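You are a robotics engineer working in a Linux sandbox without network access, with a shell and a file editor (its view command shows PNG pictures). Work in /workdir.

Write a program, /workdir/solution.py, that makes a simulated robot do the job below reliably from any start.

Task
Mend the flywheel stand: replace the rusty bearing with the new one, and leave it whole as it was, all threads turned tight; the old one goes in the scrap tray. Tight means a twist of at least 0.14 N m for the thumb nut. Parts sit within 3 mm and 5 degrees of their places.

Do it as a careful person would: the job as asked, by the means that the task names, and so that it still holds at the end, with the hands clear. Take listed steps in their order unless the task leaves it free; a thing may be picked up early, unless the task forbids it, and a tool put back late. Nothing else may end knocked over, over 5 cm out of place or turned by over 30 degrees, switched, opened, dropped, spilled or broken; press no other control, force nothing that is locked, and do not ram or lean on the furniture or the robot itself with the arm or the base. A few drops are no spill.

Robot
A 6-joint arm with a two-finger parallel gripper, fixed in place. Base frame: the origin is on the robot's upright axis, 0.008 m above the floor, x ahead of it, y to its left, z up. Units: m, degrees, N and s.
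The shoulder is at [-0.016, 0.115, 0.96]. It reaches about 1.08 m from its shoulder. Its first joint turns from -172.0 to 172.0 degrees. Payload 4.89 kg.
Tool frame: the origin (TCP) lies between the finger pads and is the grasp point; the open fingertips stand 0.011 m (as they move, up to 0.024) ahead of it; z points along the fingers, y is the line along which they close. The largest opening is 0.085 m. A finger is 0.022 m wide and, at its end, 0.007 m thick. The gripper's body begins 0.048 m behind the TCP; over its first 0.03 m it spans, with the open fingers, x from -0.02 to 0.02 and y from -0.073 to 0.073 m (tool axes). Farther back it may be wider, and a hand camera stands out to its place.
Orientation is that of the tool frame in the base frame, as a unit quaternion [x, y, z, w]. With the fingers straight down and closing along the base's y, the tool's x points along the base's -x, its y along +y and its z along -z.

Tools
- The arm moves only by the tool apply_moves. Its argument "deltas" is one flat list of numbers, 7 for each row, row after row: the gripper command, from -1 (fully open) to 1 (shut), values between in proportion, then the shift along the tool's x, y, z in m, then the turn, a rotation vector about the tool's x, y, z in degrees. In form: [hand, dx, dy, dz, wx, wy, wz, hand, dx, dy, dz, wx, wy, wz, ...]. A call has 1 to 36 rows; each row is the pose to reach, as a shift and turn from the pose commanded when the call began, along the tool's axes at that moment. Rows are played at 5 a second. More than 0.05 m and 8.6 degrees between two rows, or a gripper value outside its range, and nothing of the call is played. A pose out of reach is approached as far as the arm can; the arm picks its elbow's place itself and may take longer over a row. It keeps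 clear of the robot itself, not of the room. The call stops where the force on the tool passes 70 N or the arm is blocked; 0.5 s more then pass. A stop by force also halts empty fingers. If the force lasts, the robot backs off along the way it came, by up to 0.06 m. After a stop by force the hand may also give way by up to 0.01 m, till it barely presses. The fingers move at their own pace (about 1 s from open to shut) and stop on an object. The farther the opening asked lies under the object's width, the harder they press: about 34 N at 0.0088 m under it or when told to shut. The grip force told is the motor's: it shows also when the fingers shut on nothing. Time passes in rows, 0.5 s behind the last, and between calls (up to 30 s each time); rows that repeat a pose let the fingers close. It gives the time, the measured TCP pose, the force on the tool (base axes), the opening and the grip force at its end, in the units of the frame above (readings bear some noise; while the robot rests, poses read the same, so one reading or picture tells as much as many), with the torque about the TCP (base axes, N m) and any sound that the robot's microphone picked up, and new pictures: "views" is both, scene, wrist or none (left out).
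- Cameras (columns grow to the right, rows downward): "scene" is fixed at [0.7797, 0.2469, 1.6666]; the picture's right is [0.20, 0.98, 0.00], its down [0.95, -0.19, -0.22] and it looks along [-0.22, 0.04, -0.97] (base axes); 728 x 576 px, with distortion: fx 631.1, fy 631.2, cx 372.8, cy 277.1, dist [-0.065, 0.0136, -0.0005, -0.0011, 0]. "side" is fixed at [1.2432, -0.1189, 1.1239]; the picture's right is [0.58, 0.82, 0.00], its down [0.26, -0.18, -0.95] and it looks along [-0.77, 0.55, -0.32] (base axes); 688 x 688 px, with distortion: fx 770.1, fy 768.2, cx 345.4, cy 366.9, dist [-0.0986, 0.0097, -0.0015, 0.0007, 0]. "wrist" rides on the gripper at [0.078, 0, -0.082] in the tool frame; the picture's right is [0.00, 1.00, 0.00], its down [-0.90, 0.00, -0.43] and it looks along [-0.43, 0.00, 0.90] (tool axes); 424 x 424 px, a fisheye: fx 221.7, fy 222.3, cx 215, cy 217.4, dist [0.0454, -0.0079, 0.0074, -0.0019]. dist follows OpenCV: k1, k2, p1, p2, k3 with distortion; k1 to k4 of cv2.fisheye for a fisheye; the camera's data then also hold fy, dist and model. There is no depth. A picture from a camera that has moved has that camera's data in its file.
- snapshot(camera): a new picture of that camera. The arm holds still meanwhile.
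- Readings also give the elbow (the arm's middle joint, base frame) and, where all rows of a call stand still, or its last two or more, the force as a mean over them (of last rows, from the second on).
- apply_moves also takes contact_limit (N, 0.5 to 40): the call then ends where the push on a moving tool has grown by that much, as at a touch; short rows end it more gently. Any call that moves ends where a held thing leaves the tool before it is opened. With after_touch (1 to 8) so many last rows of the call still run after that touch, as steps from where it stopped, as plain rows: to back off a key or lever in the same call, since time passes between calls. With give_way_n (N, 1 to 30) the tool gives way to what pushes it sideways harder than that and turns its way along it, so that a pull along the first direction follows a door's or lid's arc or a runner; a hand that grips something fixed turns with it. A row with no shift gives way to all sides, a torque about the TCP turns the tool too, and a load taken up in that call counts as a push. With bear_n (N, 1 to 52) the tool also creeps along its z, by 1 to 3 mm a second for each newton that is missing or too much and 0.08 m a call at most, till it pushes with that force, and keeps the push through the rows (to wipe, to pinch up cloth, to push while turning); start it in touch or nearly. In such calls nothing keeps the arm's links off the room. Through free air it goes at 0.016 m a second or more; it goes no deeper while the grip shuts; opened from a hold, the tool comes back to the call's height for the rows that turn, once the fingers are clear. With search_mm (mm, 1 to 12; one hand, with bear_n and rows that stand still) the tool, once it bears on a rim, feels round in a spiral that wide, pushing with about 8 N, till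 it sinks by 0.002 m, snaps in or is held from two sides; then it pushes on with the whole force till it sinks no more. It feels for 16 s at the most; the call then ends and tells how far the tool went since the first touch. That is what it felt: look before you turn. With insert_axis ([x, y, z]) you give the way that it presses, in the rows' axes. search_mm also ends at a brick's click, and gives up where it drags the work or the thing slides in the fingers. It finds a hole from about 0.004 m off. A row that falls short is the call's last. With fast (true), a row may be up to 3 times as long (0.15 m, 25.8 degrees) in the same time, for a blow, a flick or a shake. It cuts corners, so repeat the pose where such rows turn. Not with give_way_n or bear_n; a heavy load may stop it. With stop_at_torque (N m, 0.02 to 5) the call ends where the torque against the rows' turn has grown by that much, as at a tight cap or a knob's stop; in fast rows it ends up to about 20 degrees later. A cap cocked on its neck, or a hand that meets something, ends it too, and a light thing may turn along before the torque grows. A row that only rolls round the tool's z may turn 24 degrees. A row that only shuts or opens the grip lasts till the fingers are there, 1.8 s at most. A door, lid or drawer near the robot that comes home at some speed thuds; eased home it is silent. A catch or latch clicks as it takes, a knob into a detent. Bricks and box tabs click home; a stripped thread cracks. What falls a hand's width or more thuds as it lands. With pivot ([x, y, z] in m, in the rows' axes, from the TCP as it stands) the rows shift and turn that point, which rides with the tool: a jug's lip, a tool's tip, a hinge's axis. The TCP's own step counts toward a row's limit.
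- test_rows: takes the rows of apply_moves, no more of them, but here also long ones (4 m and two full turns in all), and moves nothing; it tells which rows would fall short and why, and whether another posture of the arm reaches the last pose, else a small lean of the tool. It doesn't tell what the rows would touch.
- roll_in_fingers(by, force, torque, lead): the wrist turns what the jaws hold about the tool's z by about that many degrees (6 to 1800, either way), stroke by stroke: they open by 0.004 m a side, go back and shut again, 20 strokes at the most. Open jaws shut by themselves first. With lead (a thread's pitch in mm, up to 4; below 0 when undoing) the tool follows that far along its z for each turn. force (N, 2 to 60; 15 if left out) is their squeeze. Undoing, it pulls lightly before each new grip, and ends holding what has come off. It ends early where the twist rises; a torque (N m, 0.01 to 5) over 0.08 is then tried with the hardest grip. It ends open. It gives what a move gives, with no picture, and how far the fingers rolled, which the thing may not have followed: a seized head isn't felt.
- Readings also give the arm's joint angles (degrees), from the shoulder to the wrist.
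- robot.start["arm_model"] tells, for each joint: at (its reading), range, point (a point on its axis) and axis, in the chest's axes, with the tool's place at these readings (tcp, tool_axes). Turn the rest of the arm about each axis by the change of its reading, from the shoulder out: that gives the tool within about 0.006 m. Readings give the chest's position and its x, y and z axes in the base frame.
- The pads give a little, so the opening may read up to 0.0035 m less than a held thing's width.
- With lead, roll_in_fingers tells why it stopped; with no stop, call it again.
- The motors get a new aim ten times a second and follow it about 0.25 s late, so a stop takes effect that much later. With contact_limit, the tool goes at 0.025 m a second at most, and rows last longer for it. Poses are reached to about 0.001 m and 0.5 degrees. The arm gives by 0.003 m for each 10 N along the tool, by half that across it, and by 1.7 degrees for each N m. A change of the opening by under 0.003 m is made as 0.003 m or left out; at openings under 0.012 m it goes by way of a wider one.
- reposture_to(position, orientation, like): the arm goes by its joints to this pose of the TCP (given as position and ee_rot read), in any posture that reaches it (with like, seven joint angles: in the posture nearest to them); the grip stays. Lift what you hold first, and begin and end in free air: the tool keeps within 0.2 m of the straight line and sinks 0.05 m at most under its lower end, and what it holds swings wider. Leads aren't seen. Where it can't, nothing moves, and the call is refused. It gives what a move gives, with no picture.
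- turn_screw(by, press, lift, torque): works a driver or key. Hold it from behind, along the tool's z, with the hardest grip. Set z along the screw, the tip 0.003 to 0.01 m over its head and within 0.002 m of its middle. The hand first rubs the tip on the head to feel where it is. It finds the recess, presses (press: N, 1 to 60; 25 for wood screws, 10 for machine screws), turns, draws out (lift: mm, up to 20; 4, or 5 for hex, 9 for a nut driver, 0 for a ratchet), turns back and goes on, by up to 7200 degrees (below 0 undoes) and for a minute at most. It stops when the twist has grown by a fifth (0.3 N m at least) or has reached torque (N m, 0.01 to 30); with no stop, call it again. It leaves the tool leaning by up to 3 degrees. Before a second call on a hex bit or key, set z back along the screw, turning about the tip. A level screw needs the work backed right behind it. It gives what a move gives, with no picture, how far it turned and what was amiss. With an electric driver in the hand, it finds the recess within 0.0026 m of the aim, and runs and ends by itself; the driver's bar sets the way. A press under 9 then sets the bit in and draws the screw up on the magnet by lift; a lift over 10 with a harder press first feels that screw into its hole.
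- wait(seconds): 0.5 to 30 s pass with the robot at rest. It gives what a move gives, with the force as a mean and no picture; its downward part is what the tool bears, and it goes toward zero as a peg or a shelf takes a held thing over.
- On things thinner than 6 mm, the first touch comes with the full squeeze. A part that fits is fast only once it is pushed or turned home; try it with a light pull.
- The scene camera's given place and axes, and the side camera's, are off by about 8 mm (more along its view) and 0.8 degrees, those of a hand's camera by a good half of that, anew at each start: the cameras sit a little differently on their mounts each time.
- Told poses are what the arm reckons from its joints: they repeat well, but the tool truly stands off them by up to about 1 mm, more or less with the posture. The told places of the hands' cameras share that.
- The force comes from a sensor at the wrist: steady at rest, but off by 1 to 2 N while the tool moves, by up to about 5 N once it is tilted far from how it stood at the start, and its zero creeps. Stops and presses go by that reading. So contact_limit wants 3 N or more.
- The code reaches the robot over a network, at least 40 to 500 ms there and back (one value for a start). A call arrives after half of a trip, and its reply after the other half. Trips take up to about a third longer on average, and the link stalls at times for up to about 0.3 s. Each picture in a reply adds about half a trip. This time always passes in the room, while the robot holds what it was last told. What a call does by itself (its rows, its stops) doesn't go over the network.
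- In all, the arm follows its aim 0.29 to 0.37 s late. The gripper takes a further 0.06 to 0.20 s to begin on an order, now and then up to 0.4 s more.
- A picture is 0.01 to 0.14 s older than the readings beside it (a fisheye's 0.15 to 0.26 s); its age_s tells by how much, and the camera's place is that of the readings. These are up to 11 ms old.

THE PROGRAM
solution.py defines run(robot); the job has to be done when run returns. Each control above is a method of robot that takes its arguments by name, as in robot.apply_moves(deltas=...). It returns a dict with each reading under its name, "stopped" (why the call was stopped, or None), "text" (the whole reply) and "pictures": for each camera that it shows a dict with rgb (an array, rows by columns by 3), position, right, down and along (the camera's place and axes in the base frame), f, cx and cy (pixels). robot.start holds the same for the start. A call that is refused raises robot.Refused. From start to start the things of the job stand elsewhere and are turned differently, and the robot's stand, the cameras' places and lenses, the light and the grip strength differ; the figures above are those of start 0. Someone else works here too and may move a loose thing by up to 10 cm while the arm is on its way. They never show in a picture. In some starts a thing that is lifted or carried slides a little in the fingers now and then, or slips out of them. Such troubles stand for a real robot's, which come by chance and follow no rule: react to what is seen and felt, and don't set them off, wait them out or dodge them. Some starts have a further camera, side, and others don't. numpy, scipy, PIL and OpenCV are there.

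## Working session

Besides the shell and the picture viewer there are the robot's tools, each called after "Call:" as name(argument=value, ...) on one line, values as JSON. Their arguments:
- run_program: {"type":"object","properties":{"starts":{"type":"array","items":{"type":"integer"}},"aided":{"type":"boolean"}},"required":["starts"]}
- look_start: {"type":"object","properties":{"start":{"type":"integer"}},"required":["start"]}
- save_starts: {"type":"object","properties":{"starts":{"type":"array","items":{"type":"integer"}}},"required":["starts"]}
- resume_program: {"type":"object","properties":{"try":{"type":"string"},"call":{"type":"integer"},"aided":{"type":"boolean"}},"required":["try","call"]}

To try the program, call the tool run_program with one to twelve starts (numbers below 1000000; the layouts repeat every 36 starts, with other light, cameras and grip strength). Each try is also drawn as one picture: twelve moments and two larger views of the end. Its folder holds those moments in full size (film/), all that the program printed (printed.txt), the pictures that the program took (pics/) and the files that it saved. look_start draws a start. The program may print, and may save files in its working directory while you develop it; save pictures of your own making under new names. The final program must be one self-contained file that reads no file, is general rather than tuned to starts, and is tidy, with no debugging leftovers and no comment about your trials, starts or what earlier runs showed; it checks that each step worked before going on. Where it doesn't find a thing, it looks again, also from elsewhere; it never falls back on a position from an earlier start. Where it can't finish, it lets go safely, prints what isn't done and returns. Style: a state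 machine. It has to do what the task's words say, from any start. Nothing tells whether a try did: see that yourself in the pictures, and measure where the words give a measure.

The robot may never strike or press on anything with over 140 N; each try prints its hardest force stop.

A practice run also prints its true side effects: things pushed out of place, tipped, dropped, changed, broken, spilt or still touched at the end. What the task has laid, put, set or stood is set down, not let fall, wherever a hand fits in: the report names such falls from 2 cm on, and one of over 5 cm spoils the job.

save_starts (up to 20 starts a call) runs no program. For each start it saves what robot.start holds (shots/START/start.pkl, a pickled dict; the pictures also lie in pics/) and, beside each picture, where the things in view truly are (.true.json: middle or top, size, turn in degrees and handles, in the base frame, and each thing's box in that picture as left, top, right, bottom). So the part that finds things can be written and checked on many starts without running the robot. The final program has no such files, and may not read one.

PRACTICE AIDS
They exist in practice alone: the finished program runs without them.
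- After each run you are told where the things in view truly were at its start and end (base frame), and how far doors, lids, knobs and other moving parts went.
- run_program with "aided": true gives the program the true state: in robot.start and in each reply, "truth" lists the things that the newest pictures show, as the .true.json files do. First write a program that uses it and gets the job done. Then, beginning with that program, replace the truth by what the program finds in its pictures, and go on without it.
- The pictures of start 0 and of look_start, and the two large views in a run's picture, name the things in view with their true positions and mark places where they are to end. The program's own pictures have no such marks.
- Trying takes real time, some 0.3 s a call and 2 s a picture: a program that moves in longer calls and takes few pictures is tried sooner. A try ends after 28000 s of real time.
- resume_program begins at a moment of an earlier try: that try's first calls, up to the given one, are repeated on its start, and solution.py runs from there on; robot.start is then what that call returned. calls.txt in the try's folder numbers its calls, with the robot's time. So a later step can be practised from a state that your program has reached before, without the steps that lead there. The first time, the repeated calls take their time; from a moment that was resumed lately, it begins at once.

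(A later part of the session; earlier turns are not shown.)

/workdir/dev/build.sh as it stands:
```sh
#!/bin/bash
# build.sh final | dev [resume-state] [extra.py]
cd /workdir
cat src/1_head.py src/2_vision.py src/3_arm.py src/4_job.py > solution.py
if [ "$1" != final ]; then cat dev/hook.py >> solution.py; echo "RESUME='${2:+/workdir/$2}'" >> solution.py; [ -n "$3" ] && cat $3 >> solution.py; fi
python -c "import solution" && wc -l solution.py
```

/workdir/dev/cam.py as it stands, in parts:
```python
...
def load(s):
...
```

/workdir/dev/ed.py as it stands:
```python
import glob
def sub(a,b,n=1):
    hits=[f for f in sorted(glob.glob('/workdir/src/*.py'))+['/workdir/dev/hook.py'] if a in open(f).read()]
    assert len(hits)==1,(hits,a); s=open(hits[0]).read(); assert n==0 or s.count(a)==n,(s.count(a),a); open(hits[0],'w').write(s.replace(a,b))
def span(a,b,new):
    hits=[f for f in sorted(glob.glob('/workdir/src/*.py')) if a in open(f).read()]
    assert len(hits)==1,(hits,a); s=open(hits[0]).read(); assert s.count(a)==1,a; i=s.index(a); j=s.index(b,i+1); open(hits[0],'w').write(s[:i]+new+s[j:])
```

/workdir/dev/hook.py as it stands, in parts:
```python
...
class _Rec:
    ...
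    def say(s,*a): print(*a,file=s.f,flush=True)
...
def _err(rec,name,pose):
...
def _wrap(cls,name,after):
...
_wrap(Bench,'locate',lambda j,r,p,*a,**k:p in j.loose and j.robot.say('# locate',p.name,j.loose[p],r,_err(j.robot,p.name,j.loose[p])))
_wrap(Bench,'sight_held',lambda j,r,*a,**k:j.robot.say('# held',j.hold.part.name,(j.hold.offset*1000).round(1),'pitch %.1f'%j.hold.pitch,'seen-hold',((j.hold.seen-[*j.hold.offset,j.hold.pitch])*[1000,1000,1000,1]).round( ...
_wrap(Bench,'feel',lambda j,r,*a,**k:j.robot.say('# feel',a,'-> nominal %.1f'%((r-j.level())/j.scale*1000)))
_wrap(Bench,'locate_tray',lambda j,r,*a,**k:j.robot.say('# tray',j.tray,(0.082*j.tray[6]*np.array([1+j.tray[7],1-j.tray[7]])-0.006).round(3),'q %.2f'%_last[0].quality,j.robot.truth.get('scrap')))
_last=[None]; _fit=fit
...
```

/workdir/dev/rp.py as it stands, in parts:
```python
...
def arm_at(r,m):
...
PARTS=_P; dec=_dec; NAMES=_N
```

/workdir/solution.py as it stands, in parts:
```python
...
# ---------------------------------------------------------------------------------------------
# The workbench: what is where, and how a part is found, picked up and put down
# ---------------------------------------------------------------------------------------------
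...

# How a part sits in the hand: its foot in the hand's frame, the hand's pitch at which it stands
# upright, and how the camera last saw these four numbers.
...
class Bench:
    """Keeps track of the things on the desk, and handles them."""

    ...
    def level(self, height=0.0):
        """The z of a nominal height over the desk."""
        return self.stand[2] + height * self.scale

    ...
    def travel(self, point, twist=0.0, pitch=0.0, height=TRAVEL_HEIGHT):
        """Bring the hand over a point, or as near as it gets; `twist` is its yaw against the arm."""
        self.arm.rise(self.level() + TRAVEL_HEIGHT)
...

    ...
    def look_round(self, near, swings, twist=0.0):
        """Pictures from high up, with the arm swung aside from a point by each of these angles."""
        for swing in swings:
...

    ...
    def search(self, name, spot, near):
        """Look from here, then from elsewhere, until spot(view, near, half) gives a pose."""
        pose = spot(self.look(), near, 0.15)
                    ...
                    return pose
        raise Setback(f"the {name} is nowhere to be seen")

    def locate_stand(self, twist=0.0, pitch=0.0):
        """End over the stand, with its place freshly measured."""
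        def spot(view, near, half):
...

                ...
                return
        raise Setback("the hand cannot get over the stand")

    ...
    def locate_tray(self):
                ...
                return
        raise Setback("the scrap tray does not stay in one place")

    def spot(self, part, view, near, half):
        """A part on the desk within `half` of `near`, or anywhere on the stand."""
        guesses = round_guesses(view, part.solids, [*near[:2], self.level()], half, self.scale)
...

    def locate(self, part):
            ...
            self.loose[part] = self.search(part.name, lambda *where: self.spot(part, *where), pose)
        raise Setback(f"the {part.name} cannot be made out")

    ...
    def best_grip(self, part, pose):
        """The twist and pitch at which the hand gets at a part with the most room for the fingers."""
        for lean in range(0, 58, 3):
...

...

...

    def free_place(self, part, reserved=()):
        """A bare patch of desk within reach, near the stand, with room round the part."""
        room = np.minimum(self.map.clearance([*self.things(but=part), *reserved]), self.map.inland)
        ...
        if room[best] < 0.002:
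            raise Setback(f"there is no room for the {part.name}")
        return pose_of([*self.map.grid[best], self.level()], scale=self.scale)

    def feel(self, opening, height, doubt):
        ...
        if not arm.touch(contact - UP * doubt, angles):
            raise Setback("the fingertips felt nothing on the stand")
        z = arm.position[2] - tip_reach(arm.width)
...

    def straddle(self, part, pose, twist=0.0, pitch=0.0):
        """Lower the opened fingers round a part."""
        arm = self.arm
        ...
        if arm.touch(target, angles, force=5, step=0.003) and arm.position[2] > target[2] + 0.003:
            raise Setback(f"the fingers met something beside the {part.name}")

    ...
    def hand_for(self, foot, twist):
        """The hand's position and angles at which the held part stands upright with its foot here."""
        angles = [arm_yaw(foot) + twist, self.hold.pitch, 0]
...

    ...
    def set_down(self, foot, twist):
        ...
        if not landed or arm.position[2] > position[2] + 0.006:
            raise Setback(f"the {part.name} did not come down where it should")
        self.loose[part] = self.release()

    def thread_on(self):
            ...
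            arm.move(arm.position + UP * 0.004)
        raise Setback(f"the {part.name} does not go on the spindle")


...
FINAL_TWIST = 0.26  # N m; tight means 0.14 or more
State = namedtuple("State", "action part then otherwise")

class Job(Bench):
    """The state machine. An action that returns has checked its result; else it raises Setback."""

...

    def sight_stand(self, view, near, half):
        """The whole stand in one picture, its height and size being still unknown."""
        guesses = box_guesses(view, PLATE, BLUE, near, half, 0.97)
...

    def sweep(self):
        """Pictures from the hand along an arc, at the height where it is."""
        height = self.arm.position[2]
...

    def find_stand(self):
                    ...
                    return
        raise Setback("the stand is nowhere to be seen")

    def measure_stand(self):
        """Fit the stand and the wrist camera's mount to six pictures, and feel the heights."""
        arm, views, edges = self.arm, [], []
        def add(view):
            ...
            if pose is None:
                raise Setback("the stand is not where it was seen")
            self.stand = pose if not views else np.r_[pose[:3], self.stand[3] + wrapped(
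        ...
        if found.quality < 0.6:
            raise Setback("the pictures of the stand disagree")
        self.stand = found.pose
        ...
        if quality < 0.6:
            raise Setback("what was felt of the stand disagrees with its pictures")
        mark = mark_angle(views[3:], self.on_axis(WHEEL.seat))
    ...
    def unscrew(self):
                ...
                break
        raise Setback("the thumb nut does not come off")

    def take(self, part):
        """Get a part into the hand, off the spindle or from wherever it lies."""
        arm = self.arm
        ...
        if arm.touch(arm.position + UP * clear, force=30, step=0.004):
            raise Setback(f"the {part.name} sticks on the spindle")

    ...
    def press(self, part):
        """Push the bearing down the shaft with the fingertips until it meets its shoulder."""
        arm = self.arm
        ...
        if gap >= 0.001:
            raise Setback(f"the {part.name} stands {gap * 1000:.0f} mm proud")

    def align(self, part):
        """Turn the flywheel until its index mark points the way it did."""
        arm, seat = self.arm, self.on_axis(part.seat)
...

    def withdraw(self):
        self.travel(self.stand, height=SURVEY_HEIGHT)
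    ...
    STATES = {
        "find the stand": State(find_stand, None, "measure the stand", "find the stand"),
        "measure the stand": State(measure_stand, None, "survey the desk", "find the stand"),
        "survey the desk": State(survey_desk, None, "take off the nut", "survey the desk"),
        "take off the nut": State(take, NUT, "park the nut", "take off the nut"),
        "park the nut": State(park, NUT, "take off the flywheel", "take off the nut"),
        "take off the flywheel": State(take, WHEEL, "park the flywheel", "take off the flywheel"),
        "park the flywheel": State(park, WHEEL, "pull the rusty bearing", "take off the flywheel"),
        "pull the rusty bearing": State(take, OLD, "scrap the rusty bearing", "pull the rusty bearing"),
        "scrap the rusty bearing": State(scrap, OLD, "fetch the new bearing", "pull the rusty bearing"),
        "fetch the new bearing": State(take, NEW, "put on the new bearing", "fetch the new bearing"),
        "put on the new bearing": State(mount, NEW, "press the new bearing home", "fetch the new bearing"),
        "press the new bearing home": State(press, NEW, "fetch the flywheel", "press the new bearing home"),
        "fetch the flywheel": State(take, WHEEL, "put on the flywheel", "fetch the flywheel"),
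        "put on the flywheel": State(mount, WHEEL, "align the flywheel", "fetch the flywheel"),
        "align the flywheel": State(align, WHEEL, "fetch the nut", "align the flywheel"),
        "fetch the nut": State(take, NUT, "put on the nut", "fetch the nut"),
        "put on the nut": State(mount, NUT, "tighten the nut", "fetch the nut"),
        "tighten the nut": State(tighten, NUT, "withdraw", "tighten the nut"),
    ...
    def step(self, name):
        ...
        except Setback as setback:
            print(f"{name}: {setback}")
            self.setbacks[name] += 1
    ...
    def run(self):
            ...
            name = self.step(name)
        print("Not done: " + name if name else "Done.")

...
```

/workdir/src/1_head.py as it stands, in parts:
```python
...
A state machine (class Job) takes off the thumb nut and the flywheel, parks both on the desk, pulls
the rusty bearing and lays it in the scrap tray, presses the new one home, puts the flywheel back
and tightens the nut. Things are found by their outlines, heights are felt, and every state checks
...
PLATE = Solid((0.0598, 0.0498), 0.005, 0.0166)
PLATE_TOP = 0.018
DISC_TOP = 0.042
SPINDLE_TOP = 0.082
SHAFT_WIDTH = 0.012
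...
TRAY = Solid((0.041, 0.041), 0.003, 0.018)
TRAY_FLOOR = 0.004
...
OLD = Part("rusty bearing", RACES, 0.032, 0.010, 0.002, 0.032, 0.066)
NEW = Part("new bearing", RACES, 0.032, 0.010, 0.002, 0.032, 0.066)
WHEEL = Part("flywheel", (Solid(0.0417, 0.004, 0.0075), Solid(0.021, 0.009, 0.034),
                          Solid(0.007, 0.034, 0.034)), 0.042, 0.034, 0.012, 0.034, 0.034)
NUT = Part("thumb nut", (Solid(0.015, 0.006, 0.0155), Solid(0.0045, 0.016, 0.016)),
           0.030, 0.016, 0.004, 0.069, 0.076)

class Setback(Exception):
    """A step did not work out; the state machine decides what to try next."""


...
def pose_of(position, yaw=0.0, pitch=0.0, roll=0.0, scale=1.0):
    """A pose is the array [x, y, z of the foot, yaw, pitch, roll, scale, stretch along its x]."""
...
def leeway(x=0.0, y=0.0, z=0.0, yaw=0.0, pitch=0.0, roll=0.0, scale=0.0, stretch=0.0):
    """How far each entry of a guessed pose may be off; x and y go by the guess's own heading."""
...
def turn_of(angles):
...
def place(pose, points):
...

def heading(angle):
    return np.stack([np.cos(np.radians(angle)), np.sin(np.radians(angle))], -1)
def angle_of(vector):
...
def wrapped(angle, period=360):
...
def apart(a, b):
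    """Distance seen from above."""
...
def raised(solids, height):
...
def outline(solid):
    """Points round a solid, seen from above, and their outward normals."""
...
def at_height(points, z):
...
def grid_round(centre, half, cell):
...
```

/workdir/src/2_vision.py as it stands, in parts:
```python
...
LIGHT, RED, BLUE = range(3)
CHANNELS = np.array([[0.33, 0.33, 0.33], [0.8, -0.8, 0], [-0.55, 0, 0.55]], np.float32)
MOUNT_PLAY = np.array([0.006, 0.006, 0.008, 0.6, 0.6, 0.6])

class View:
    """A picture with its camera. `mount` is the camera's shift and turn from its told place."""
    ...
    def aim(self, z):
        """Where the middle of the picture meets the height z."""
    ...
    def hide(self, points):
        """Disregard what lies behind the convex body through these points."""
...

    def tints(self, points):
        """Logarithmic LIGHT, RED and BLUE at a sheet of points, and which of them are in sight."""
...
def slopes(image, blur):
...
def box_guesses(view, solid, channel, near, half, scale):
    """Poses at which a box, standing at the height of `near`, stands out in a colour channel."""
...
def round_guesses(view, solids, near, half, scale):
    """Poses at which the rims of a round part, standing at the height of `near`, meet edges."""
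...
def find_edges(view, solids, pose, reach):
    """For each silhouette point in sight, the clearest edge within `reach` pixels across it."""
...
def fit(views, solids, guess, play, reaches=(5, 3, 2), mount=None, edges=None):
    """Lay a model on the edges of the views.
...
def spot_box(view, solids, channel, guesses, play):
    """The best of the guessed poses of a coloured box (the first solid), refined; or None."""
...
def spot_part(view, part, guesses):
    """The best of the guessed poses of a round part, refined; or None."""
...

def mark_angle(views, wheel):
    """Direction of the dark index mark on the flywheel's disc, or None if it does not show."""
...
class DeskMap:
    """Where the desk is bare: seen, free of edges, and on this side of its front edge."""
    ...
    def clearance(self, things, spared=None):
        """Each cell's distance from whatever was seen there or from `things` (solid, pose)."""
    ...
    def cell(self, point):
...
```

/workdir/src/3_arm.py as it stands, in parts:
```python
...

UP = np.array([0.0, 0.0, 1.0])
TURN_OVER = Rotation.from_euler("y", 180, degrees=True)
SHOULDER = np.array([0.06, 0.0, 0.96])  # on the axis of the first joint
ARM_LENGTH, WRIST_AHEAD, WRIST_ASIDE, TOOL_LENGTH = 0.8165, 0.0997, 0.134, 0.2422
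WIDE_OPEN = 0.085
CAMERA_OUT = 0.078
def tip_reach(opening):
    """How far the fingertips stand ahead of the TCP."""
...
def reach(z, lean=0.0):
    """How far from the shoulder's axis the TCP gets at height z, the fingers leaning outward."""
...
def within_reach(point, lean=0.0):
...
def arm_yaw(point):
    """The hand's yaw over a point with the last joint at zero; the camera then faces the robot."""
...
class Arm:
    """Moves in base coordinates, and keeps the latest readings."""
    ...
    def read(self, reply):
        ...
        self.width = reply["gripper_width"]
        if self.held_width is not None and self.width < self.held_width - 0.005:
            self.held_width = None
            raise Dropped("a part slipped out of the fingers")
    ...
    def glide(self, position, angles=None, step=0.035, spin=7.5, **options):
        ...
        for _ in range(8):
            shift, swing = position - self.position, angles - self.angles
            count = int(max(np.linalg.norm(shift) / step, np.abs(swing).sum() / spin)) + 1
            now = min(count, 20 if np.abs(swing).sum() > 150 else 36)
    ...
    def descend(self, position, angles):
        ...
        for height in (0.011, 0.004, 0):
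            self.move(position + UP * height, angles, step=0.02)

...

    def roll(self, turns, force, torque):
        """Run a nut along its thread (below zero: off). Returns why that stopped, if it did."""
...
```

View /workdir/v/a.jpg

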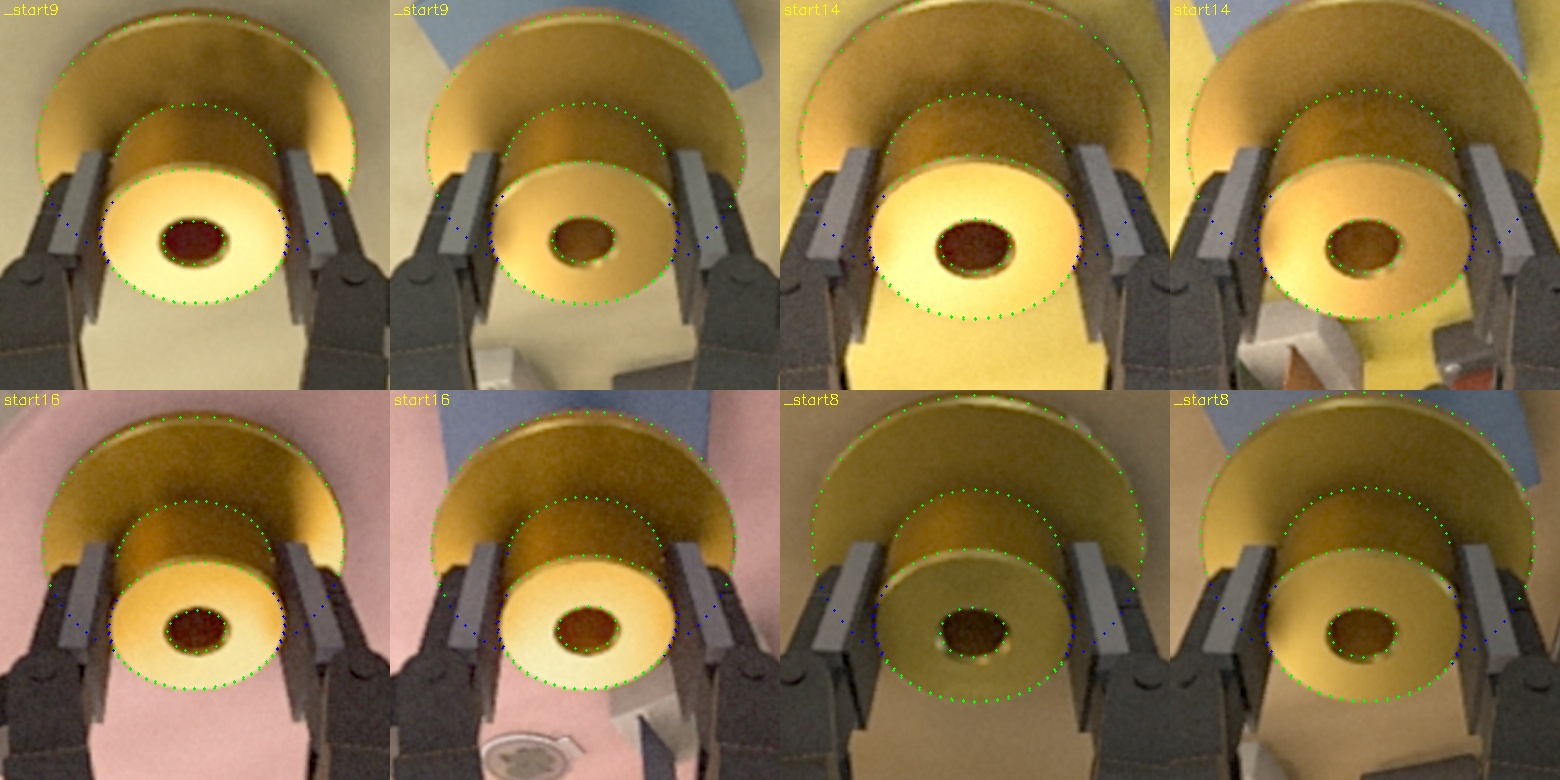

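```bash
cd /workdir/dev && cat > t9.py <<'E'
from rp import *
pairs=pickle.load(open('pairs.pkl','rb')); ims=[]
def face(view,pose,part,half):
    grid=grid_round((0,0),half,0.0005)
    tints,seen=view.tints(place(pose,at_height(grid,part.height).reshape(-1,3)).reshape(*grid.shape[:2],3))
    dx,dy=slopes(tints,1.0); e=(dx*dx+dy*dy).sum(-1)
    return (e/(e+0.05**2)).astype(np.float32)
for d,name,off,pitch,s,m,n0,r0,n1,r1 in pairs:
    p=PARTS[name]; F=[]
    for r,h in ((r0,0.0105),(r1,0.0205)):
        arm=arm_at(r,m); v=arm.look(); pose=pose_of(arm.position+arm.turn.apply(off),arm.angles[0],arm.angles[1]-pitch,arm.angles[2],s)
        F.append(face(v,pose,p,h))
    sc=cv2.matchTemplate(F[1],F[0],cv2.TM_CCOEFF_NORMED); i=np.unravel_index(sc.argmax(),sc.shape)
    print(d,name[:6],n0,n1,(np.array(i)-20)*0.5,'%.2f %.2f'%(sc.max(),sc[20,20]))
E
python t9.py | grep -v rusty
```

```text
_start9 new be 105 109 [0. 0.] 0.62 0.62
_start9 flywhe 148 152 [ 0.  -0.5] 0.91 0.90
_start9 thumb  176 180 [-0.5  0. ] 0.86 0.86
_start0 new be 110 114 [-0.5 -0.5] 0.60 0.56
_start0 flywhe 156 160 [-1.   0.5] 0.90 0.77
_start0 thumb  181 185 [0.  0.5] 0.88 0.85
_start1 new be 110 114 [ 0.5 -3. ] 0.54 -0.04
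_start1 new be 110 128 [ 0.  -2.5] 0.63 -0.18
_start1 flywhe 171 175 [0.  0.5] 0.87 0.84
_start1 thumb  198 202 [0. 0.] 0.89 0.89
_start1 thumb  198 215 [0. 0.] 0.90 0.90
start14 new be 114 118 [0. 0.] 0.63 0.63
start14 flywhe 178 182 [-0.5  0. ] 0.90 0.89
start14 thumb  215 219 [-0.5  0.5] 0.89 0.82
start16 new be 141 145 [0. 0.] 0.69 0.69
start16 flywhe 208 212 [0. 0.] 0.93 0.93
start16 thumb  247 251 [0.  0.5] 0.87 0.85
_start8 new be 111 115 [ 0.  -0.5] 0.72 0.68
_start8 flywhe 160 164 [ 0.  -0.5] 0.91 0.87
_start8 thumb  197 201 [ 0.  -0.5] 0.83 0.81
_start8 thumb  197 214 [0. 0.] 0.83 0.83
```

```bash
cd /workdir && cp -r src src_v1 && cat > /tmp/e.py <<'E'
import sys; sys.path.insert(0,'/workdir/dev')
from ed import *
# head
sub('''def heading(angle):''','''def axis_of(pose):
    return turn_of(pose[3:6]).apply(UP)


def tilt_of(pose):
    return np.degrees(np.arccos(np.clip(axis_of(pose)[2], -1, 1)))


def heading(angle):''')
sub('''UP = np.array([0.0, 0.0, 1.0])
TURN_OVER''','TURN_OVER')
sub('''

class Setback(Exception):''','''
UP = np.array([0.0, 0.0, 1.0])


class Setback(Exception):''')
# vision
sub('''    def tints(self, points):''','''    def hide_solids(self, solids, pose):
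        for solid in solids:
            rim = outline(solid)[0] * 1.06
            self.hide(place(pose, np.vstack([at_height(rim, solid.low - 0.005), at_height(rim, solid.high)])))

    def tints(self, points):''')
sub('''def mark_angle(views, wheel):''','''def top_face(view, part, pose, half):
    """A square picture of the edges on a part's top, as if seen from straight above."""
    sheet = at_height(grid_round((0, 0), half, FACE_CELL), part.height)
    dx, dy = slopes(view.tints(place(pose, sheet.reshape(-1, 3)).reshape(sheet.shape))[0], 1.0)
    strength = (dx * dx + dy * dy).sum(-1)
    return strength / (strength + 0.05 ** 2)


def face_shift(before, now):
    """How far a top face has moved along its x; `now` is the larger picture."""
    match = cv2.matchTemplate(now, before, cv2.TM_CCOEFF_NORMED).max(0)
    return (match.argmax() - len(match) // 2) * FACE_CELL


def mark_angle(views, wheel):''')
sub('''MOUNT_PLAY = np''','''FACE_CELL = 0.0005
MOUNT_PLAY = np''')
# arm
sub('''            shift, swing = position - self.position, angles - self.angles
''','''            # The arm is aimed in whole millimetres and half degrees.
            shift, swing = np.round(position - self.position, 3), angles - self.angles
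            swing[abs(swing) < 0.35] = 0
''')
sub('''        if self.held_width is not None and self.width < self.held_width - 0.005:
''','''        lost = "left the tool" in (reply.get("stopped") or "")
        if self.held_width is not None and (lost or self.width < self.held_width - 0.005):
''')
sub('''            self.move(position + UP * height, angles, step=0.02)''','''            self.move(position + UP * height, angles, step=0.005, contact_limit=8)''')
E
python /tmp/e.py && cat > src/4_job.py <<'E'
# ---------------------------------------------------------------------------------------------
# The workbench: what is where, and how a part is found, picked up and put down
# ---------------------------------------------------------------------------------------------

ORDINARY_DESK = 0.76  # only a first guess for reading pictures; the real height is felt
TRAVEL_HEIGHT = 0.135
SURVEY_HEIGHT = 0.2
CAMERA_OUTWARD = -170.0  # the twist at which a hand that leans outward has its camera on top

# How a part sits in the hand: its foot in the hand's frame, the hand's pitch at which it stands
# upright, and a picture of its top from the moment when it was gripped.
Hold = namedtuple("Hold", "part offset pitch face")


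class Bench:
    """Keeps track of the things on the desk, and handles them."""

    def __init__(self, robot):
        self.robot = robot
        self.arm = Arm(robot)
        self.stand = None
        self.tray = None
        self.map = None
        self.stack = [OLD, WHEEL, NUT]
        self.loose = {}
        self.hold = None

    # What is where

    @property
    def scale(self):
        return self.stand[6]

    def level(self, height=0.0):
        """The z of a nominal height over the desk."""
        return self.stand[2] + height * self.scale

    def on_axis(self, height):
        return pose_of([*self.stand[:2], self.level(height)], scale=self.scale)

    def stand_model(self):
        outer = [part for part in self.stack if part in (WHEEL, NUT)]
        return [PLATE, *(solid for part in outer for solid in raised(part.solids[:-1], part.seat))]

    def things(self, but=None):
        things = [(PLATE, self.stand)] + [(TRAY, self.tray)] * (self.tray is not None)
        return things + [(part.solids[0], pose) for part, pose in self.loose.items() if part is not but]

    def held_pose(self):
        yaw, pitch, roll = self.arm.angles
        foot = self.arm.position + self.arm.turn.apply(self.hold.offset)
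        return pose_of(foot, yaw, pitch - self.hold.pitch, roll, self.scale)

    def note(self, part, pose):
        """Keep in mind where a part is that the hand does not hold: on the spindle, or loose."""
        if apart(pose, self.stand) < 0.005 and pose[2] < self.level(SPINDLE_TOP):
            self.loose.pop(part, None)
            self.stack.append(part)
        else:
            self.loose[part] = pose

    def in_tray(self, pose):
        own = turn_of(self.tray[3:6]).inv().apply(pose[:3] - self.tray[:3]) / self.tray[6]
        sides = np.array(TRAY.half) * [1 + self.tray[7], 1 - self.tray[7]]
        return (abs(own[:2]) < sides - 0.013).all() and tilt_of(pose) < 15

    # Looking

    def travel(self, point, twist=0.0, pitch=0.0, height=TRAVEL_HEIGHT):
        """Bring the hand over a point, or as near as it gets; `twist` is its yaw against the arm."""
        self.arm.rise(self.level() + TRAVEL_HEIGHT)
        lean = -pitch * np.cos(np.radians(twist))
        target = within_reach(np.r_[point[:2], self.level() + height], lean)
        self.arm.move(target, [arm_yaw(target) + twist, pitch, 0])

    def open_wide(self):
        self.arm.rise(self.level() + TRAVEL_HEIGHT)
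        if self.arm.opening < WIDE_OPEN:
            self.arm.open(WIDE_OPEN)

    def look(self):
        view = self.arm.look()
        if self.hold:
            view.hide_solids(self.hold.part.solids, self.held_pose())
        return view

    def look_round(self, near, swings, twist=0.0):
        """Pictures from high up, with the arm swung aside from a point by each of these angles."""
        for swing in swings:
            way = heading(angle_of(near[:2] - SHOULDER[:2]) + swing)
            self.travel(SHOULDER[:2] + way * apart(near, SHOULDER), twist, height=SURVEY_HEIGHT)
            yield self.look()

    def fixed_views(self):
        for camera in self.robot.start["pictures"]:
            if camera != "wrist":
                yield View(self.robot.snapshot(camera=camera)["pictures"][camera])

    def search(self, name, spot, near):
        """Look from here, then from elsewhere, until spot(view, near, half) gives a pose."""
        pose = spot(self.look(), near, 0.15)
        if pose is not None:
            return pose
        for views in (self.look_round(near, (0, 13, -13)), self.fixed_views(),
                      self.look_round(self.stand, (-28, -14, 0, 14, 28), 165), self.fixed_views()):
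            for view in views:
                pose = spot(view, view.aim(self.level()), 0.3 if view.fisheye else 0.55)
                if pose is not None:
                    return pose
        raise Setback(f"the {name} is nowhere to be seen")

    def spot_stand(self, view, near, half):
        model = self.stand_model()
        guesses = box_guesses(view, PLATE, BLUE, [*near[:2], self.level()], half, self.scale)
        pose = spot_box(view, model, BLUE, [self.stand, *guesses], leeway(0.01, 0.01, yaw=10))
        if pose is None:
            return None
        # The parts have some play on the spindle, so the plate alone has the last word.
        view.hide_solids(model[1:], pose)
        pose = fit([view], [PLATE], pose, leeway(0.003, 0.003, yaw=3), (2, 1.5)).pose
        pose[3] = self.stand[3] + wrapped(pose[3] - self.stand[3], 180)
        return pose

    def locate_stand(self, twist=0.0, pitch=0.0):
        """End over the stand, with its place freshly measured."""
        for _ in range(4):
            self.travel(self.stand, twist, pitch)
            before, self.stand = self.stand, self.search("stand", self.spot_stand, self.stand)
            if apart(self.stand, self.arm.position) < 0.02 and apart(self.stand, before) < 0.01:
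                return
        raise Setback("the hand cannot get over the stand")

    def spot_tray(self, view, near, half):
        guesses = box_guesses(view, TRAY, RED, [*near[:2], self.level()], half, self.scale)
        play = leeway(0.01, 0.01, yaw=10, scale=0.04, stretch=0.08)
        if self.hold:
            # The held part hides too much for the tray's size to be measured anew.
            guesses, play[6:] = [np.r_[guess[:6], self.tray[6:]] for guess in (self.tray, *guesses)], 0
        return spot_box(view, [TRAY], RED, guesses, play)

    def locate_tray(self):
        self.open_wide()
        for _ in range(4):
            before = self.stand if self.tray is None else self.tray
            self.travel(before[:2] + 0.025 * heading(arm_yaw(before)))
            self.tray = self.search("scrap tray", self.spot_tray, before)
            if apart(self.tray, before) < 0.02:
                return
        raise Setback("the scrap tray does not stay in one place")

    def spot(self, part, view, near, half):
        """A part on the desk within `half` of `near`, or anywhere on the stand."""
        guesses = round_guesses(view, part.solids, [*near[:2], self.level()], half, self.scale)
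        for height in {PLATE_TOP, DISC_TOP, part.seat, part.rest}:
            guesses += round_guesses(view, part.solids, self.on_axis(height), 0.08, self.scale)[:2]
        return spot_part(view, part, guesses)

    def find(self, part, near):
        return self.search(part.name, lambda *where: self.spot(part, *where), near)

    def locate(self, part):
        """Measure a loose part's pose from two sides, and end over it."""
        self.open_wide()
        for _ in range(4):
            pose = self.loose[part]
            twist, pitch = self.best_grip(part, pose)
            views = []
            for aside in (0.05, 0.0):
                self.travel(pose[:2] + aside * heading(arm_yaw(pose) + 90), twist, pitch)
                views.append(self.look())
            guess = self.spot(part, views[1], pose, 0.04)
            if guess is not None and apart(guess, pose) < 0.012:
                found = fit(views, part.solids, guess, leeway(0.004, 0.004, 0.006, 0, 10, 10), (4, 2, 1.5))
                if abs(found.pose[2] - self.level()) < 0.003 and tilt_of(found.pose) < 6:
                    flat = pose_of([*found.pose[:2], self.level()], scale=self.scale)
                    found = fit(views, part.solids, flat, leeway(0.004, 0.004, scale=0.02), (2, 1.5))
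                if found.quality > 0.5:
                    self.note(part, found.pose)
                    return
            self.loose[part] = self.find(part, pose)
        raise Setback(f"the {part.name} cannot be made out")

    # Feeling

    def feel(self, opening, highest, lowest):
        """The nominal height at which the fingertips, astride the spindle, meet something."""
        arm = self.arm
        angles = [arm.angles[0], 0, 0]
        arm.open(opening)
        arm.descend(self.on_axis(highest)[:3] + UP * tip_reach(opening), angles)
        if not arm.touch(self.on_axis(lowest)[:3] + UP * tip_reach(opening), angles):
            raise Setback("the fingertips felt nothing on the stand")
        z = arm.position[2] - tip_reach(arm.width)
        arm.move(arm.position + UP * 0.012)
        return (z - self.level()) / self.scale

    def feel_foot(self, part):
        """The nominal height of a part on the spindle."""
        highest = max(part.rest + part.height + 0.007, SPINDLE_TOP + 0.003)
        top = self.feel(SHAFT_WIDTH * self.scale + 0.005, highest, part.seat + part.height - 0.007)
        return top - part.height

    # Handling

    def best_grip(self, part, pose):
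        """The twist and pitch at which the hand gets at a part with the most room for the fingers."""
        if tilt_of(pose) > 8:
            twist = wrapped(angle_of(axis_of(pose)) - arm_yaw(pose))
            return np.clip(twist, CAMERA_OUTWARD, -CAMERA_OUTWARD), tilt_of(pose)
        for lean in range(0, 58, 3):
            if apart(pose, SHOULDER) < reach(pose[2] + 0.08, lean) - 0.015 * (lean > 0):
                break
        if lean:
            return CAMERA_OUTWARD, lean
        if pose[2] < self.level(PLATE_TOP / 2):
            room = self.map.clearance(self.things(but=part), (pose, part.solids[0].half + 0.016))
        else:
            room = apart(self.map.grid, self.stand) - apart(pose, self.stand)

        def merit(twist):
            ahead, across = heading(arm_yaw(pose) + twist + np.array([0, 90]))
            fingers = [pose[:2] + across * side * (part.width / 2 + 0.012) + ahead * corner
                       for side in (-1, 1) for corner in (-0.008, 0.008)]
            camera = apart(pose[:2] - ahead * CAMERA_OUT, self.stand)
            return (min(0.015, *(room[self.map.cell(finger)] for finger in fingers))
                    + 0.2 * min(camera, 0.05) - 2e-5 * abs(twist))

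        return max(range(-150, 151, 10), key=merit), 0

    def free_place(self, part, reserved=()):
        """A bare patch of desk within reach, near the stand, with room round the part."""
        room = np.minimum(self.map.clearance([*self.things(but=part), *reserved]), self.map.inland)
        room -= part.solids[0].half * self.scale
        room[apart(self.map.grid, SHOULDER) > reach(self.level() + TRAVEL_HEIGHT) - 0.003] = -1
        merit = np.minimum(room, 0.045) - 0.07 * apart(self.map.grid, self.stand)
        best = np.unravel_index(merit.argmax(), merit.shape)
        if room[best] < 0.002:
            raise Setback(f"there is no room for the {part.name}")
        return pose_of([*self.map.grid[best], self.level()], scale=self.scale)

    def straddle(self, part, pose, twist=0.0, pitch=0.0):
        """Lower the opened fingers round a part."""
        arm = self.arm
        angles = [arm_yaw(pose) + twist, pitch, 0]
        width = part.width * self.scale
        # A hand that leans against the part's axis grips with the lower corners of its pads.
        skew = pitch - tilt_of(pose) if tilt_of(pose) > 8 else pitch
        corner = 0.006 * np.clip(skew / 15, -1, 1)
        tips = part.tips + (0.011 - abs(corner)) * abs(np.sin(np.radians(skew)))
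        target = place(pose, UP * tips) - turn_of(angles).apply([corner, 0, -tip_reach(width)])
        arm.open(width + 0.013)
        arm.descend(target + UP * ((part.height - part.tips) * self.scale + 0.005), angles)
        if part in self.loose:
            again = fit([arm.look()], part.solids, pose, leeway(0.002, 0.002, 0.002, 0, 3, 3), (4, 2, 1.5))
            if again.quality < 0.5 or apart(again.pose, pose) > 0.003:
                raise Setback(f"the {part.name} is no longer where it was")
        if arm.touch(target, angles, force=5, step=0.003) and arm.position[2] > target[2] + 0.003:
            raise Setback(f"the fingers met something beside the {part.name}")

    def grasp(self, part, pose):
        arm = self.arm
        arm.grasp(part.width * self.scale)
        offset, axis = arm.turn.inv().apply([pose[:3] - arm.position, axis_of(pose)])
        self.hold = Hold(part, offset * [1, 0, 1], -angle_of(axis[::-2]), None)
        self.loose.pop(part, None)
        if part in self.stack:
            self.stack.remove(part)

    def remember_hold(self):
        face = top_face(self.arm.look(), self.hold.part, self.held_pose(), 0.0105)
        self.hold = self.hold._replace(face=face)

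    def check_hold(self):
        part = self.hold.part
        face = top_face(self.arm.look(), part, self.held_pose(), 0.0205)
        if abs(face_shift(self.hold.face, face)) > 0.0012:
            raise Setback(f"the {part.name} has slid in the fingers")

    def hand_for(self, foot, twist):
        """The hand's position and angles at which the held part stands upright with its foot here."""
        angles = [arm_yaw(foot) + twist, self.hold.pitch, 0]
        return foot[:3] - turn_of(angles).apply(self.hold.offset), angles

    def forget_hold(self):
        self.note(self.hold.part, pose_of(self.held_pose()[:3], scale=self.scale))
        self.hold = None

    def release(self):
        self.forget_hold()
        self.arm.open(self.arm.width + 0.005)
        self.arm.rise(self.level() + TRAVEL_HEIGHT)

    def carry(self, foot, twist):
        """Bring the held part to just over the tallest loose thing that could lie at `foot`."""
        position, angles = self.hand_for(foot, twist)
        self.travel(position, twist, self.hold.pitch)
        self.arm.move(position + UP * (WHEEL.height + 0.006), angles, step=0.02)

    def set_down(self, foot, twist):
        """Lower the held part to `foot`, feeling for the ground, and let go if it is there."""
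        arm, part = self.arm, self.hold.part
        position, angles = self.hand_for(foot, twist)
        lowest = min(position[2] - 0.008, foot[2] + tip_reach(arm.width))
        landed = arm.touch(np.r_[position[:2], lowest], angles, step=0.003)
        early = arm.position[2] - position[2]
        if landed and early < 0.008:
            self.release()
            return
        # Either something lies there, or the part hangs lower than it did: allow for both.
        self.map.taken |= apart(self.map.grid, foot) < part.solids[0].half
        if landed and early < part.height - part.tips:
            self.hold = self.hold._replace(offset=self.hold.offset - arm.turn.inv().apply(UP * early))
        raise Setback(f"the {part.name} did not come down where it should")


# ---------------------------------------------------------------------------------------------
# The job
# ---------------------------------------------------------------------------------------------

TIGHT = 0.14  # N m
State = namedtuple("State", "action part then otherwise")


class Job(Bench):
    """The state machine. An action that returns has checked its result; else it raises Setback."""

    PATIENCE = 6  # setbacks in any one state

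    def __init__(self, robot):
        super().__init__(robot)
        self.mark = None
        self.setbacks = Counter()

    # Getting to know the place

    def sight_stand(self, view, near, half):
        """The whole stand in one picture, its height and size being still unknown."""
        guesses = box_guesses(view, PLATE, BLUE, near, half, 0.97)
        return spot_box(view, self.stand_model(), BLUE, guesses, leeway(0.01, 0.01, 0.015, 10, scale=0.04))

    def sweep(self):
        """Pictures from the hand along an arc, at the height where it is."""
        height = self.arm.position[2]
        for azimuth in angle_of(self.arm.position - SHOULDER) + np.array([0, -25, -50, -75, 25, 50]):
            point = np.r_[SHOULDER[:2] + 0.72 * heading(azimuth), height]
            self.arm.move(point, [arm_yaw(point), 0, 0])
            yield self.arm.look()

    def find_stand(self):
        self.arm.rise(self.robot.start["position"][2])
        for views in (self.fixed_views(), self.sweep(), self.fixed_views()):
            for view in views:
                pose = self.sight_stand(view, view.aim(ORDINARY_DESK), 0.55)
                if pose is not None:
                    self.stand = pose
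                    return
        raise Setback("the stand is nowhere to be seen")

    def measure_stand(self):
        """Fit the stand and the wrist camera's mount to six pictures, and feel the heights."""
        arm, views, edges = self.arm, [], []

        def add(view):
            pose = self.sight_stand(view, self.stand[:3], 0.18)
            if pose is None:
                raise Setback("the stand is not where it was seen")
            pose[3] = self.stand[3] + wrapped(pose[3] - self.stand[3], 180)
            self.stand = pose
            views.append(view)
            edges.append(find_edges(view, self.stand_model(), pose, 2))

        self.open_wide()
        for view in self.look_round(self.stand, (8, -8, 0)):
            add(view)
        for twist in (120, -120, 0):
            self.travel(self.stand, twist)
            add(self.look())
        found = fit(views, self.stand_model(), self.stand, leeway(0.02, 0.02, 0.03, 10, scale=0.05),
                    (20, 2, 2), arm.mount, edges)
        if found.quality < 0.6:
            raise Setback("the pictures of the stand disagree")
        self.stand = found.pose
        error = (self.feel(0.056 * self.scale, DISC_TOP + 0.03, DISC_TOP - 0.03) - DISC_TOP) * self.scale
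        self.stand[2] += error
        self.travel(self.stand)
        model = [*self.stand_model()[:-1], *raised(NUT.solids[:1], self.feel_foot(NUT))]
        mount = found.mount + np.r_[views[0].axes @ UP * error, 0, 0, 0]
        self.stand, quality, arm.mount = fit(views, model, self.stand, leeway(0.02, 0.02, 0, 10, scale=0.05),
                                             (3, 2), mount)
        if quality < 0.6:
            raise Setback("what was felt of the stand disagrees with its pictures")
        mark = mark_angle(views[3:], self.on_axis(WHEEL.seat))
        self.mark = None if mark is None else mark - self.stand[3]

    def survey_desk(self):
        """Note where the tray and the loose parts are, and where the desk is bare."""
        self.open_wide()
        views = list(self.look_round(self.stand, (13, -13, 0)))

        def first(spot):
            poses = (spot(view, view.aim(self.level()), 0.3) for view in views[::-1])
            return next((pose for pose in poses if pose is not None), None)

        for part in {NEW, *self.loose}:
            pose = first(lambda *where: self.spot(part, *where))
            self.loose[part] = self.find(part, self.stand) if pose is None else pose
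        self.tray = first(self.spot_tray)
        if self.tray is None:
            self.locate_tray()
        self.map = DeskMap(views, self.stand, self.things())

    # Taking apart

    def take(self, part):
        """Get a part into the hand, off the spindle or from wherever it lies."""
        if part in self.loose:
            self.locate(part)
        if part in self.loose:
            pose = self.loose[part]
            self.straddle(part, pose, *self.best_grip(part, pose))
            self.grasp(part, pose)
        elif part in self.stack:
            self.pull_off(part)

    def pull_off(self, part):
        arm = self.arm
        self.locate_stand()
        pose = self.on_axis(self.feel_foot(part))
        self.straddle(part, pose)
        if part is NUT:
            pose[2] += self.unscrew()
        self.grasp(part, pose)
        if arm.touch(arm.position + UP * (self.level(SPINDLE_TOP) + 0.012 - pose[2]), force=30, step=0.004):
            self.release()
            raise Setback(f"the {part.name} sticks on the spindle")

    def unscrew(self):
        """Turn the nut until it stays in the fingers. Returns how far it has risen."""
        arm = self.arm
        start = arm.position[2]
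        for _ in range(7):
            arm.roll(-5, force=30, torque=0.5)
            if abs(arm.width - NUT.width * self.scale) < 0.003:
                return arm.position[2] - start
            if arm.position[2] - start > SPINDLE_TOP - NUT.seat + 0.004:
                break
        raise Setback("the thumb nut does not come off")

    def park(self, part):
        reserved = [(WHEEL.solids[0], self.free_place(WHEEL))] if {OLD, WHEEL} <= set(self.stack) else []
        spot = self.free_place(part, reserved)
        twist = CAMERA_OUTWARD if self.hold.pitch > 2 else self.best_grip(part, spot)[0]
        self.carry(spot, twist)
        self.set_down(spot, twist)

    def scrap(self, part):
        """Lay the part in the middle of the tray, the jaws closing along its longer side."""
        floor = np.r_[self.tray[:2], self.level(TRAY_FLOOR)]
        twist = wrapped(self.tray[3] + 90 * (self.tray[7] > 0) - arm_yaw(floor), 180)
        self.carry(floor, twist)
        self.tray = self.search("scrap tray", self.spot_tray, floor)
        if apart(self.tray, floor) > 0.005:
            raise Setback("the scrap tray is no longer where it was")
        if apart(self.held_pose(), floor) > 0.005:
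            self.carry(floor, twist)
        self.set_down(floor, twist)

    def check_scrap(self, part):
        self.locate_tray()
        self.loose[part] = self.find(part, self.tray)
        if not self.in_tray(self.loose[part]):
            raise Setback(f"the {part.name} is not in the scrap tray")

    # Putting together

    def fetch(self, part):
        """Take a part with a fresh grip."""
        if self.hold:
            self.park(part)
        self.take(part)
        self.remember_hold()

    def put_on(self, part):
        """Lower the held part over the spindle until it rests, feeling for the way if need be."""
        arm = self.arm
        twist = CAMERA_OUTWARD if self.hold.pitch > 2 else 0
        self.locate_stand(twist, self.hold.pitch)
        self.check_hold()
        arm.descend(*self.hand_for(self.on_axis(SPINDLE_TOP + 0.003), twist))
        home, angles = self.hand_for(self.on_axis(part.rest), twist)
        for attempt in range(4):
            if attempt:
                arm.feel_round()
                home[:2] = arm.position[:2]
            arm.touch(home - UP * 0.006, angles, force=4 if part is NUT else 12)
            if arm.position[2] < home[2] + 0.002:
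                self.release()
                return
        raise Setback(f"the {part.name} does not go on the spindle")

    def press(self, part):
        """Push the bearing down the shaft with the fingertips until it meets its shoulder."""
        arm = self.arm
        for twist in (0, 90):
            self.locate_stand(twist)
            self.feel_foot(part)
            home = self.level(part.seat + part.height) + tip_reach(arm.opening)
            unloaded = arm.force[2]
            for _ in range(30):
                z = arm.position[2]
                arm.play([(arm.position - UP * 0.004, arm.angles)] * 2)
                gap, push = arm.position[2] - home, arm.force[2] - unloaded
                if push > 56 or (gap < 0.001 and z - arm.position[2] < 0.0005):
                    break
            arm.move(arm.position + UP * 0.04, step=0.005)
            if gap < 0.001:
                return
        raise Setback(f"the {part.name} stands {gap * 1000:.0f} mm proud")

    def check_seat(self, part):
        self.locate_stand()
        gap = (self.feel_foot(part) - part.seat) * self.scale
        if gap > 0.0015:
            raise Setback(f"the {part.name} stands {gap * 1000:.0f} mm proud")

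    def align(self, part):
        """Turn the flywheel until its index mark points the way it did."""
        arm = self.arm
        for twist in (0, 0, 90, 90, -90, -90) if self.mark is not None else ():
            self.locate_stand(twist)
            mark = mark_angle([self.look()], self.on_axis(part.seat))
            if mark is None:
                continue
            error = wrapped(self.stand[3] + self.mark - mark)
            if abs(error) < 2:
                return
            self.travel(self.stand, -error / 2)
            self.straddle(part, self.on_axis(part.seat), -error / 2)
            arm.wring(part.width * self.scale, error, spin=5, torque=0.3)

    def tighten(self, part):
        arm = self.arm
        self.locate_stand()
        self.straddle(part, self.on_axis(self.feel_foot(part)))
        if not any(arm.roll(5, force=20, torque=1.4 * TIGHT) for _ in range(6)):
            raise Setback(f"the {part.name} does not run down")
        twist = arm.wring(part.width * self.scale, -30, spin=1, torque=1.8 * TIGHT)
        if twist < 1.25 * TIGHT:
            raise Setback(f"the {part.name} took only {twist:.2f} N m")

    def withdraw(self):
        self.open_wide()
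        self.travel(self.stand, height=SURVEY_HEIGHT)

    STATES = {
        "find the stand": State(find_stand, None, "measure the stand", "find the stand"),
        "measure the stand": State(measure_stand, None, "survey the desk", "find the stand"),
        "survey the desk": State(survey_desk, None, "take off the nut", "survey the desk"),
        "take off the nut": State(take, NUT, "park the nut", "take off the nut"),
        "park the nut": State(park, NUT, "survey again", "take off the nut"),
        "survey again": State(survey_desk, None, "take off the flywheel", "survey again"),
        "take off the flywheel": State(take, WHEEL, "park the flywheel", "take off the flywheel"),
        "park the flywheel": State(park, WHEEL, "measure the tray", "take off the flywheel"),
        "measure the tray": State(Bench.locate_tray, None, "pull the old bearing", "measure the tray"),
        "pull the old bearing": State(take, OLD, "scrap the old bearing", "pull the old bearing"),
        "scrap the old bearing": State(scrap, OLD, "check the scrap", "pull the old bearing"),
        "check the scrap": State(check_scrap, OLD, "fetch the new bearing", "pull the old bearing"),
        "fetch the new bearing": State(fetch, NEW, "put on the bearing", "fetch the new bearing"),
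        "put on the bearing": State(put_on, NEW, "press the bearing home", "fetch the new bearing"),
        "press the bearing home": State(press, NEW, "fetch the flywheel", "fetch the new bearing"),
        "fetch the flywheel": State(fetch, WHEEL, "put on the flywheel", "fetch the flywheel"),
        "put on the flywheel": State(put_on, WHEEL, "check the flywheel", "fetch the flywheel"),
        "check the flywheel": State(check_seat, WHEEL, "align the flywheel", "fetch the flywheel"),
        "align the flywheel": State(align, WHEEL, "fetch the nut", "align the flywheel"),
        "fetch the nut": State(fetch, NUT, "put on the nut", "fetch the nut"),
        "put on the nut": State(put_on, NUT, "tighten the nut", "fetch the nut"),
        "tighten the nut": State(tighten, NUT, "check the nut", "tighten the nut"),
        "check the nut": State(check_seat, NUT, "check the scrap again", "fetch the nut"),
        "check the scrap again": State(check_scrap, OLD, "withdraw", "gather the scrap"),
        "gather the scrap": State(take, OLD, "put the scrap back", "gather the scrap"),
        "put the scrap back": State(scrap, OLD, "check the scrap again", "gather the scrap"),
        "withdraw": State(withdraw, None, None, "withdraw"),
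    }

    def attempt(self, name, action, part=None):
        """Run an action; tells whether it worked."""
        try:
            action(self, *filter(None, [part]))
            return True
        except (Setback, self.robot.Refused) as setback:
            print(f"{name}: {setback}")
            self.setbacks[name] += 1
            if isinstance(setback, Dropped) and self.hold:
                self.forget_hold()
            return False

    def step(self, name):
        state = self.STATES[name]
        return state.then if self.attempt(name, state.action, state.part) else state.otherwise

    def give_up(self, name):
        for _ in range(3):
            if self.hold:
                self.attempt("put down", Job.park, self.hold.part)
        if self.stand is not None and not self.hold:
            self.attempt("withdraw", Job.withdraw)
        print("Not done:")
        while name != "withdraw":
            print(f"- {name}")
            name = self.STATES[name].then

    def run(self):
        name = next(iter(self.STATES))
        while name and max(self.setbacks.values(), default=0) < self.PATIENCE:
            name = self.step(name)
        if name:
            self.give_up(name)
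        else:
            print("Done: the new bearing is in, the nut is tight, the old bearing lies in the tray.")


def run(robot):
    Job(robot).run()
E
cat > /tmp/e.py <<'E'
import sys; sys.path.insert(0,'/workdir/dev')
from ed import *
sub('''    def roll(self, turns, force, torque):''','''    def wring(self, width, angle, spin, torque):
        """Grip, turn about the upright until `torque` is met, and let go. Returns the twist felt."""
        self.grasp(width)
        slack = self.twist
        self.glide(self.position, self.angles + [angle, 0, 0], spin=spin, stop_at_torque=torque)
        felt = abs(self.twist - slack)
        self.open(width + 0.011)
        return felt

    def feel_round(self):
        """Bear down on a rim, and spiral until the held part sinks."""
        down = (self.turn * TURN_OVER).inv().apply(-UP)
        self.pause(bear_n=6, search_mm=4, insert_axis=down.round(3).tolist())

    def roll(self, turns, force, torque):''')
sub('''_wrap(Bench,'sight_held',lambda j,r,*a,**k:j.robot.say('# held',j.hold.part.name,(j.hold.offset*1000).round(1),'pitch %.1f'%j.hold.pitch,'seen-hold',((j.hold.seen-[*j.hold.offset,j.hold.pitch])*[1000,1000,1000,1]).round(1),'q %.2f'%_last[0].quality,_err(j.robot,j.hold.part.name,j.held_pose())))''',
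'''for _n in ('remember_hold','check_hold'): _wrap(Bench,_n,lambda j,r,*a,**k:j.robot.say('# held',j.hold.part.name,(j.hold.offset*1000).round(1),'pitch %.1f'%j.hold.pitch,_err(j.robot,j.hold.part.name,j.held_pose())))
_wrap(Bench,'straddle',lambda j,r,p,pose,*a,**k:p in j.loose and j.robot.say('# again q %.2f'%_last[0].quality,((_last[0].pose-pose)[:3]*1000).round(1)))
_wrap(Arm,'wring',lambda j,r,*a,**k:j.robot.say('# wring %.1f -> %.2f'%(a[1],r)))''')
sub('''j.robot.say('# feel',a,'-> nominal %.1f'%((r-j.level())/j.scale*1000))''','''j.robot.say('# feel %.1f'%(r*1000))''')
sub("""_wrap(Bench,'locate_tray',""","""_wrap(Bench,'spot_tray',lambda j,r,*a,**k:r is not None and j.robot.say('# tray',r,(0.082*r[6]*np.array([1+r[7],1-r[7]])-0.006).round(3),j.robot.truth.get('scrap')))
0 and _wrap(Bench,'locate_tray',""")
E
python /tmp/e.py && dev/build.sh dev && python - <<'E'
import pickle
s=pickle.load(open('/workdir/shots/0/start.pkl','rb'))
for j in s['arm_model']['joints'] if 'joints' in s['arm_model'] else s['arm_model']: print(j)
E
```

```text
1335 solution.py
at
range
point
axis
slides
tcp
tool_axes
```

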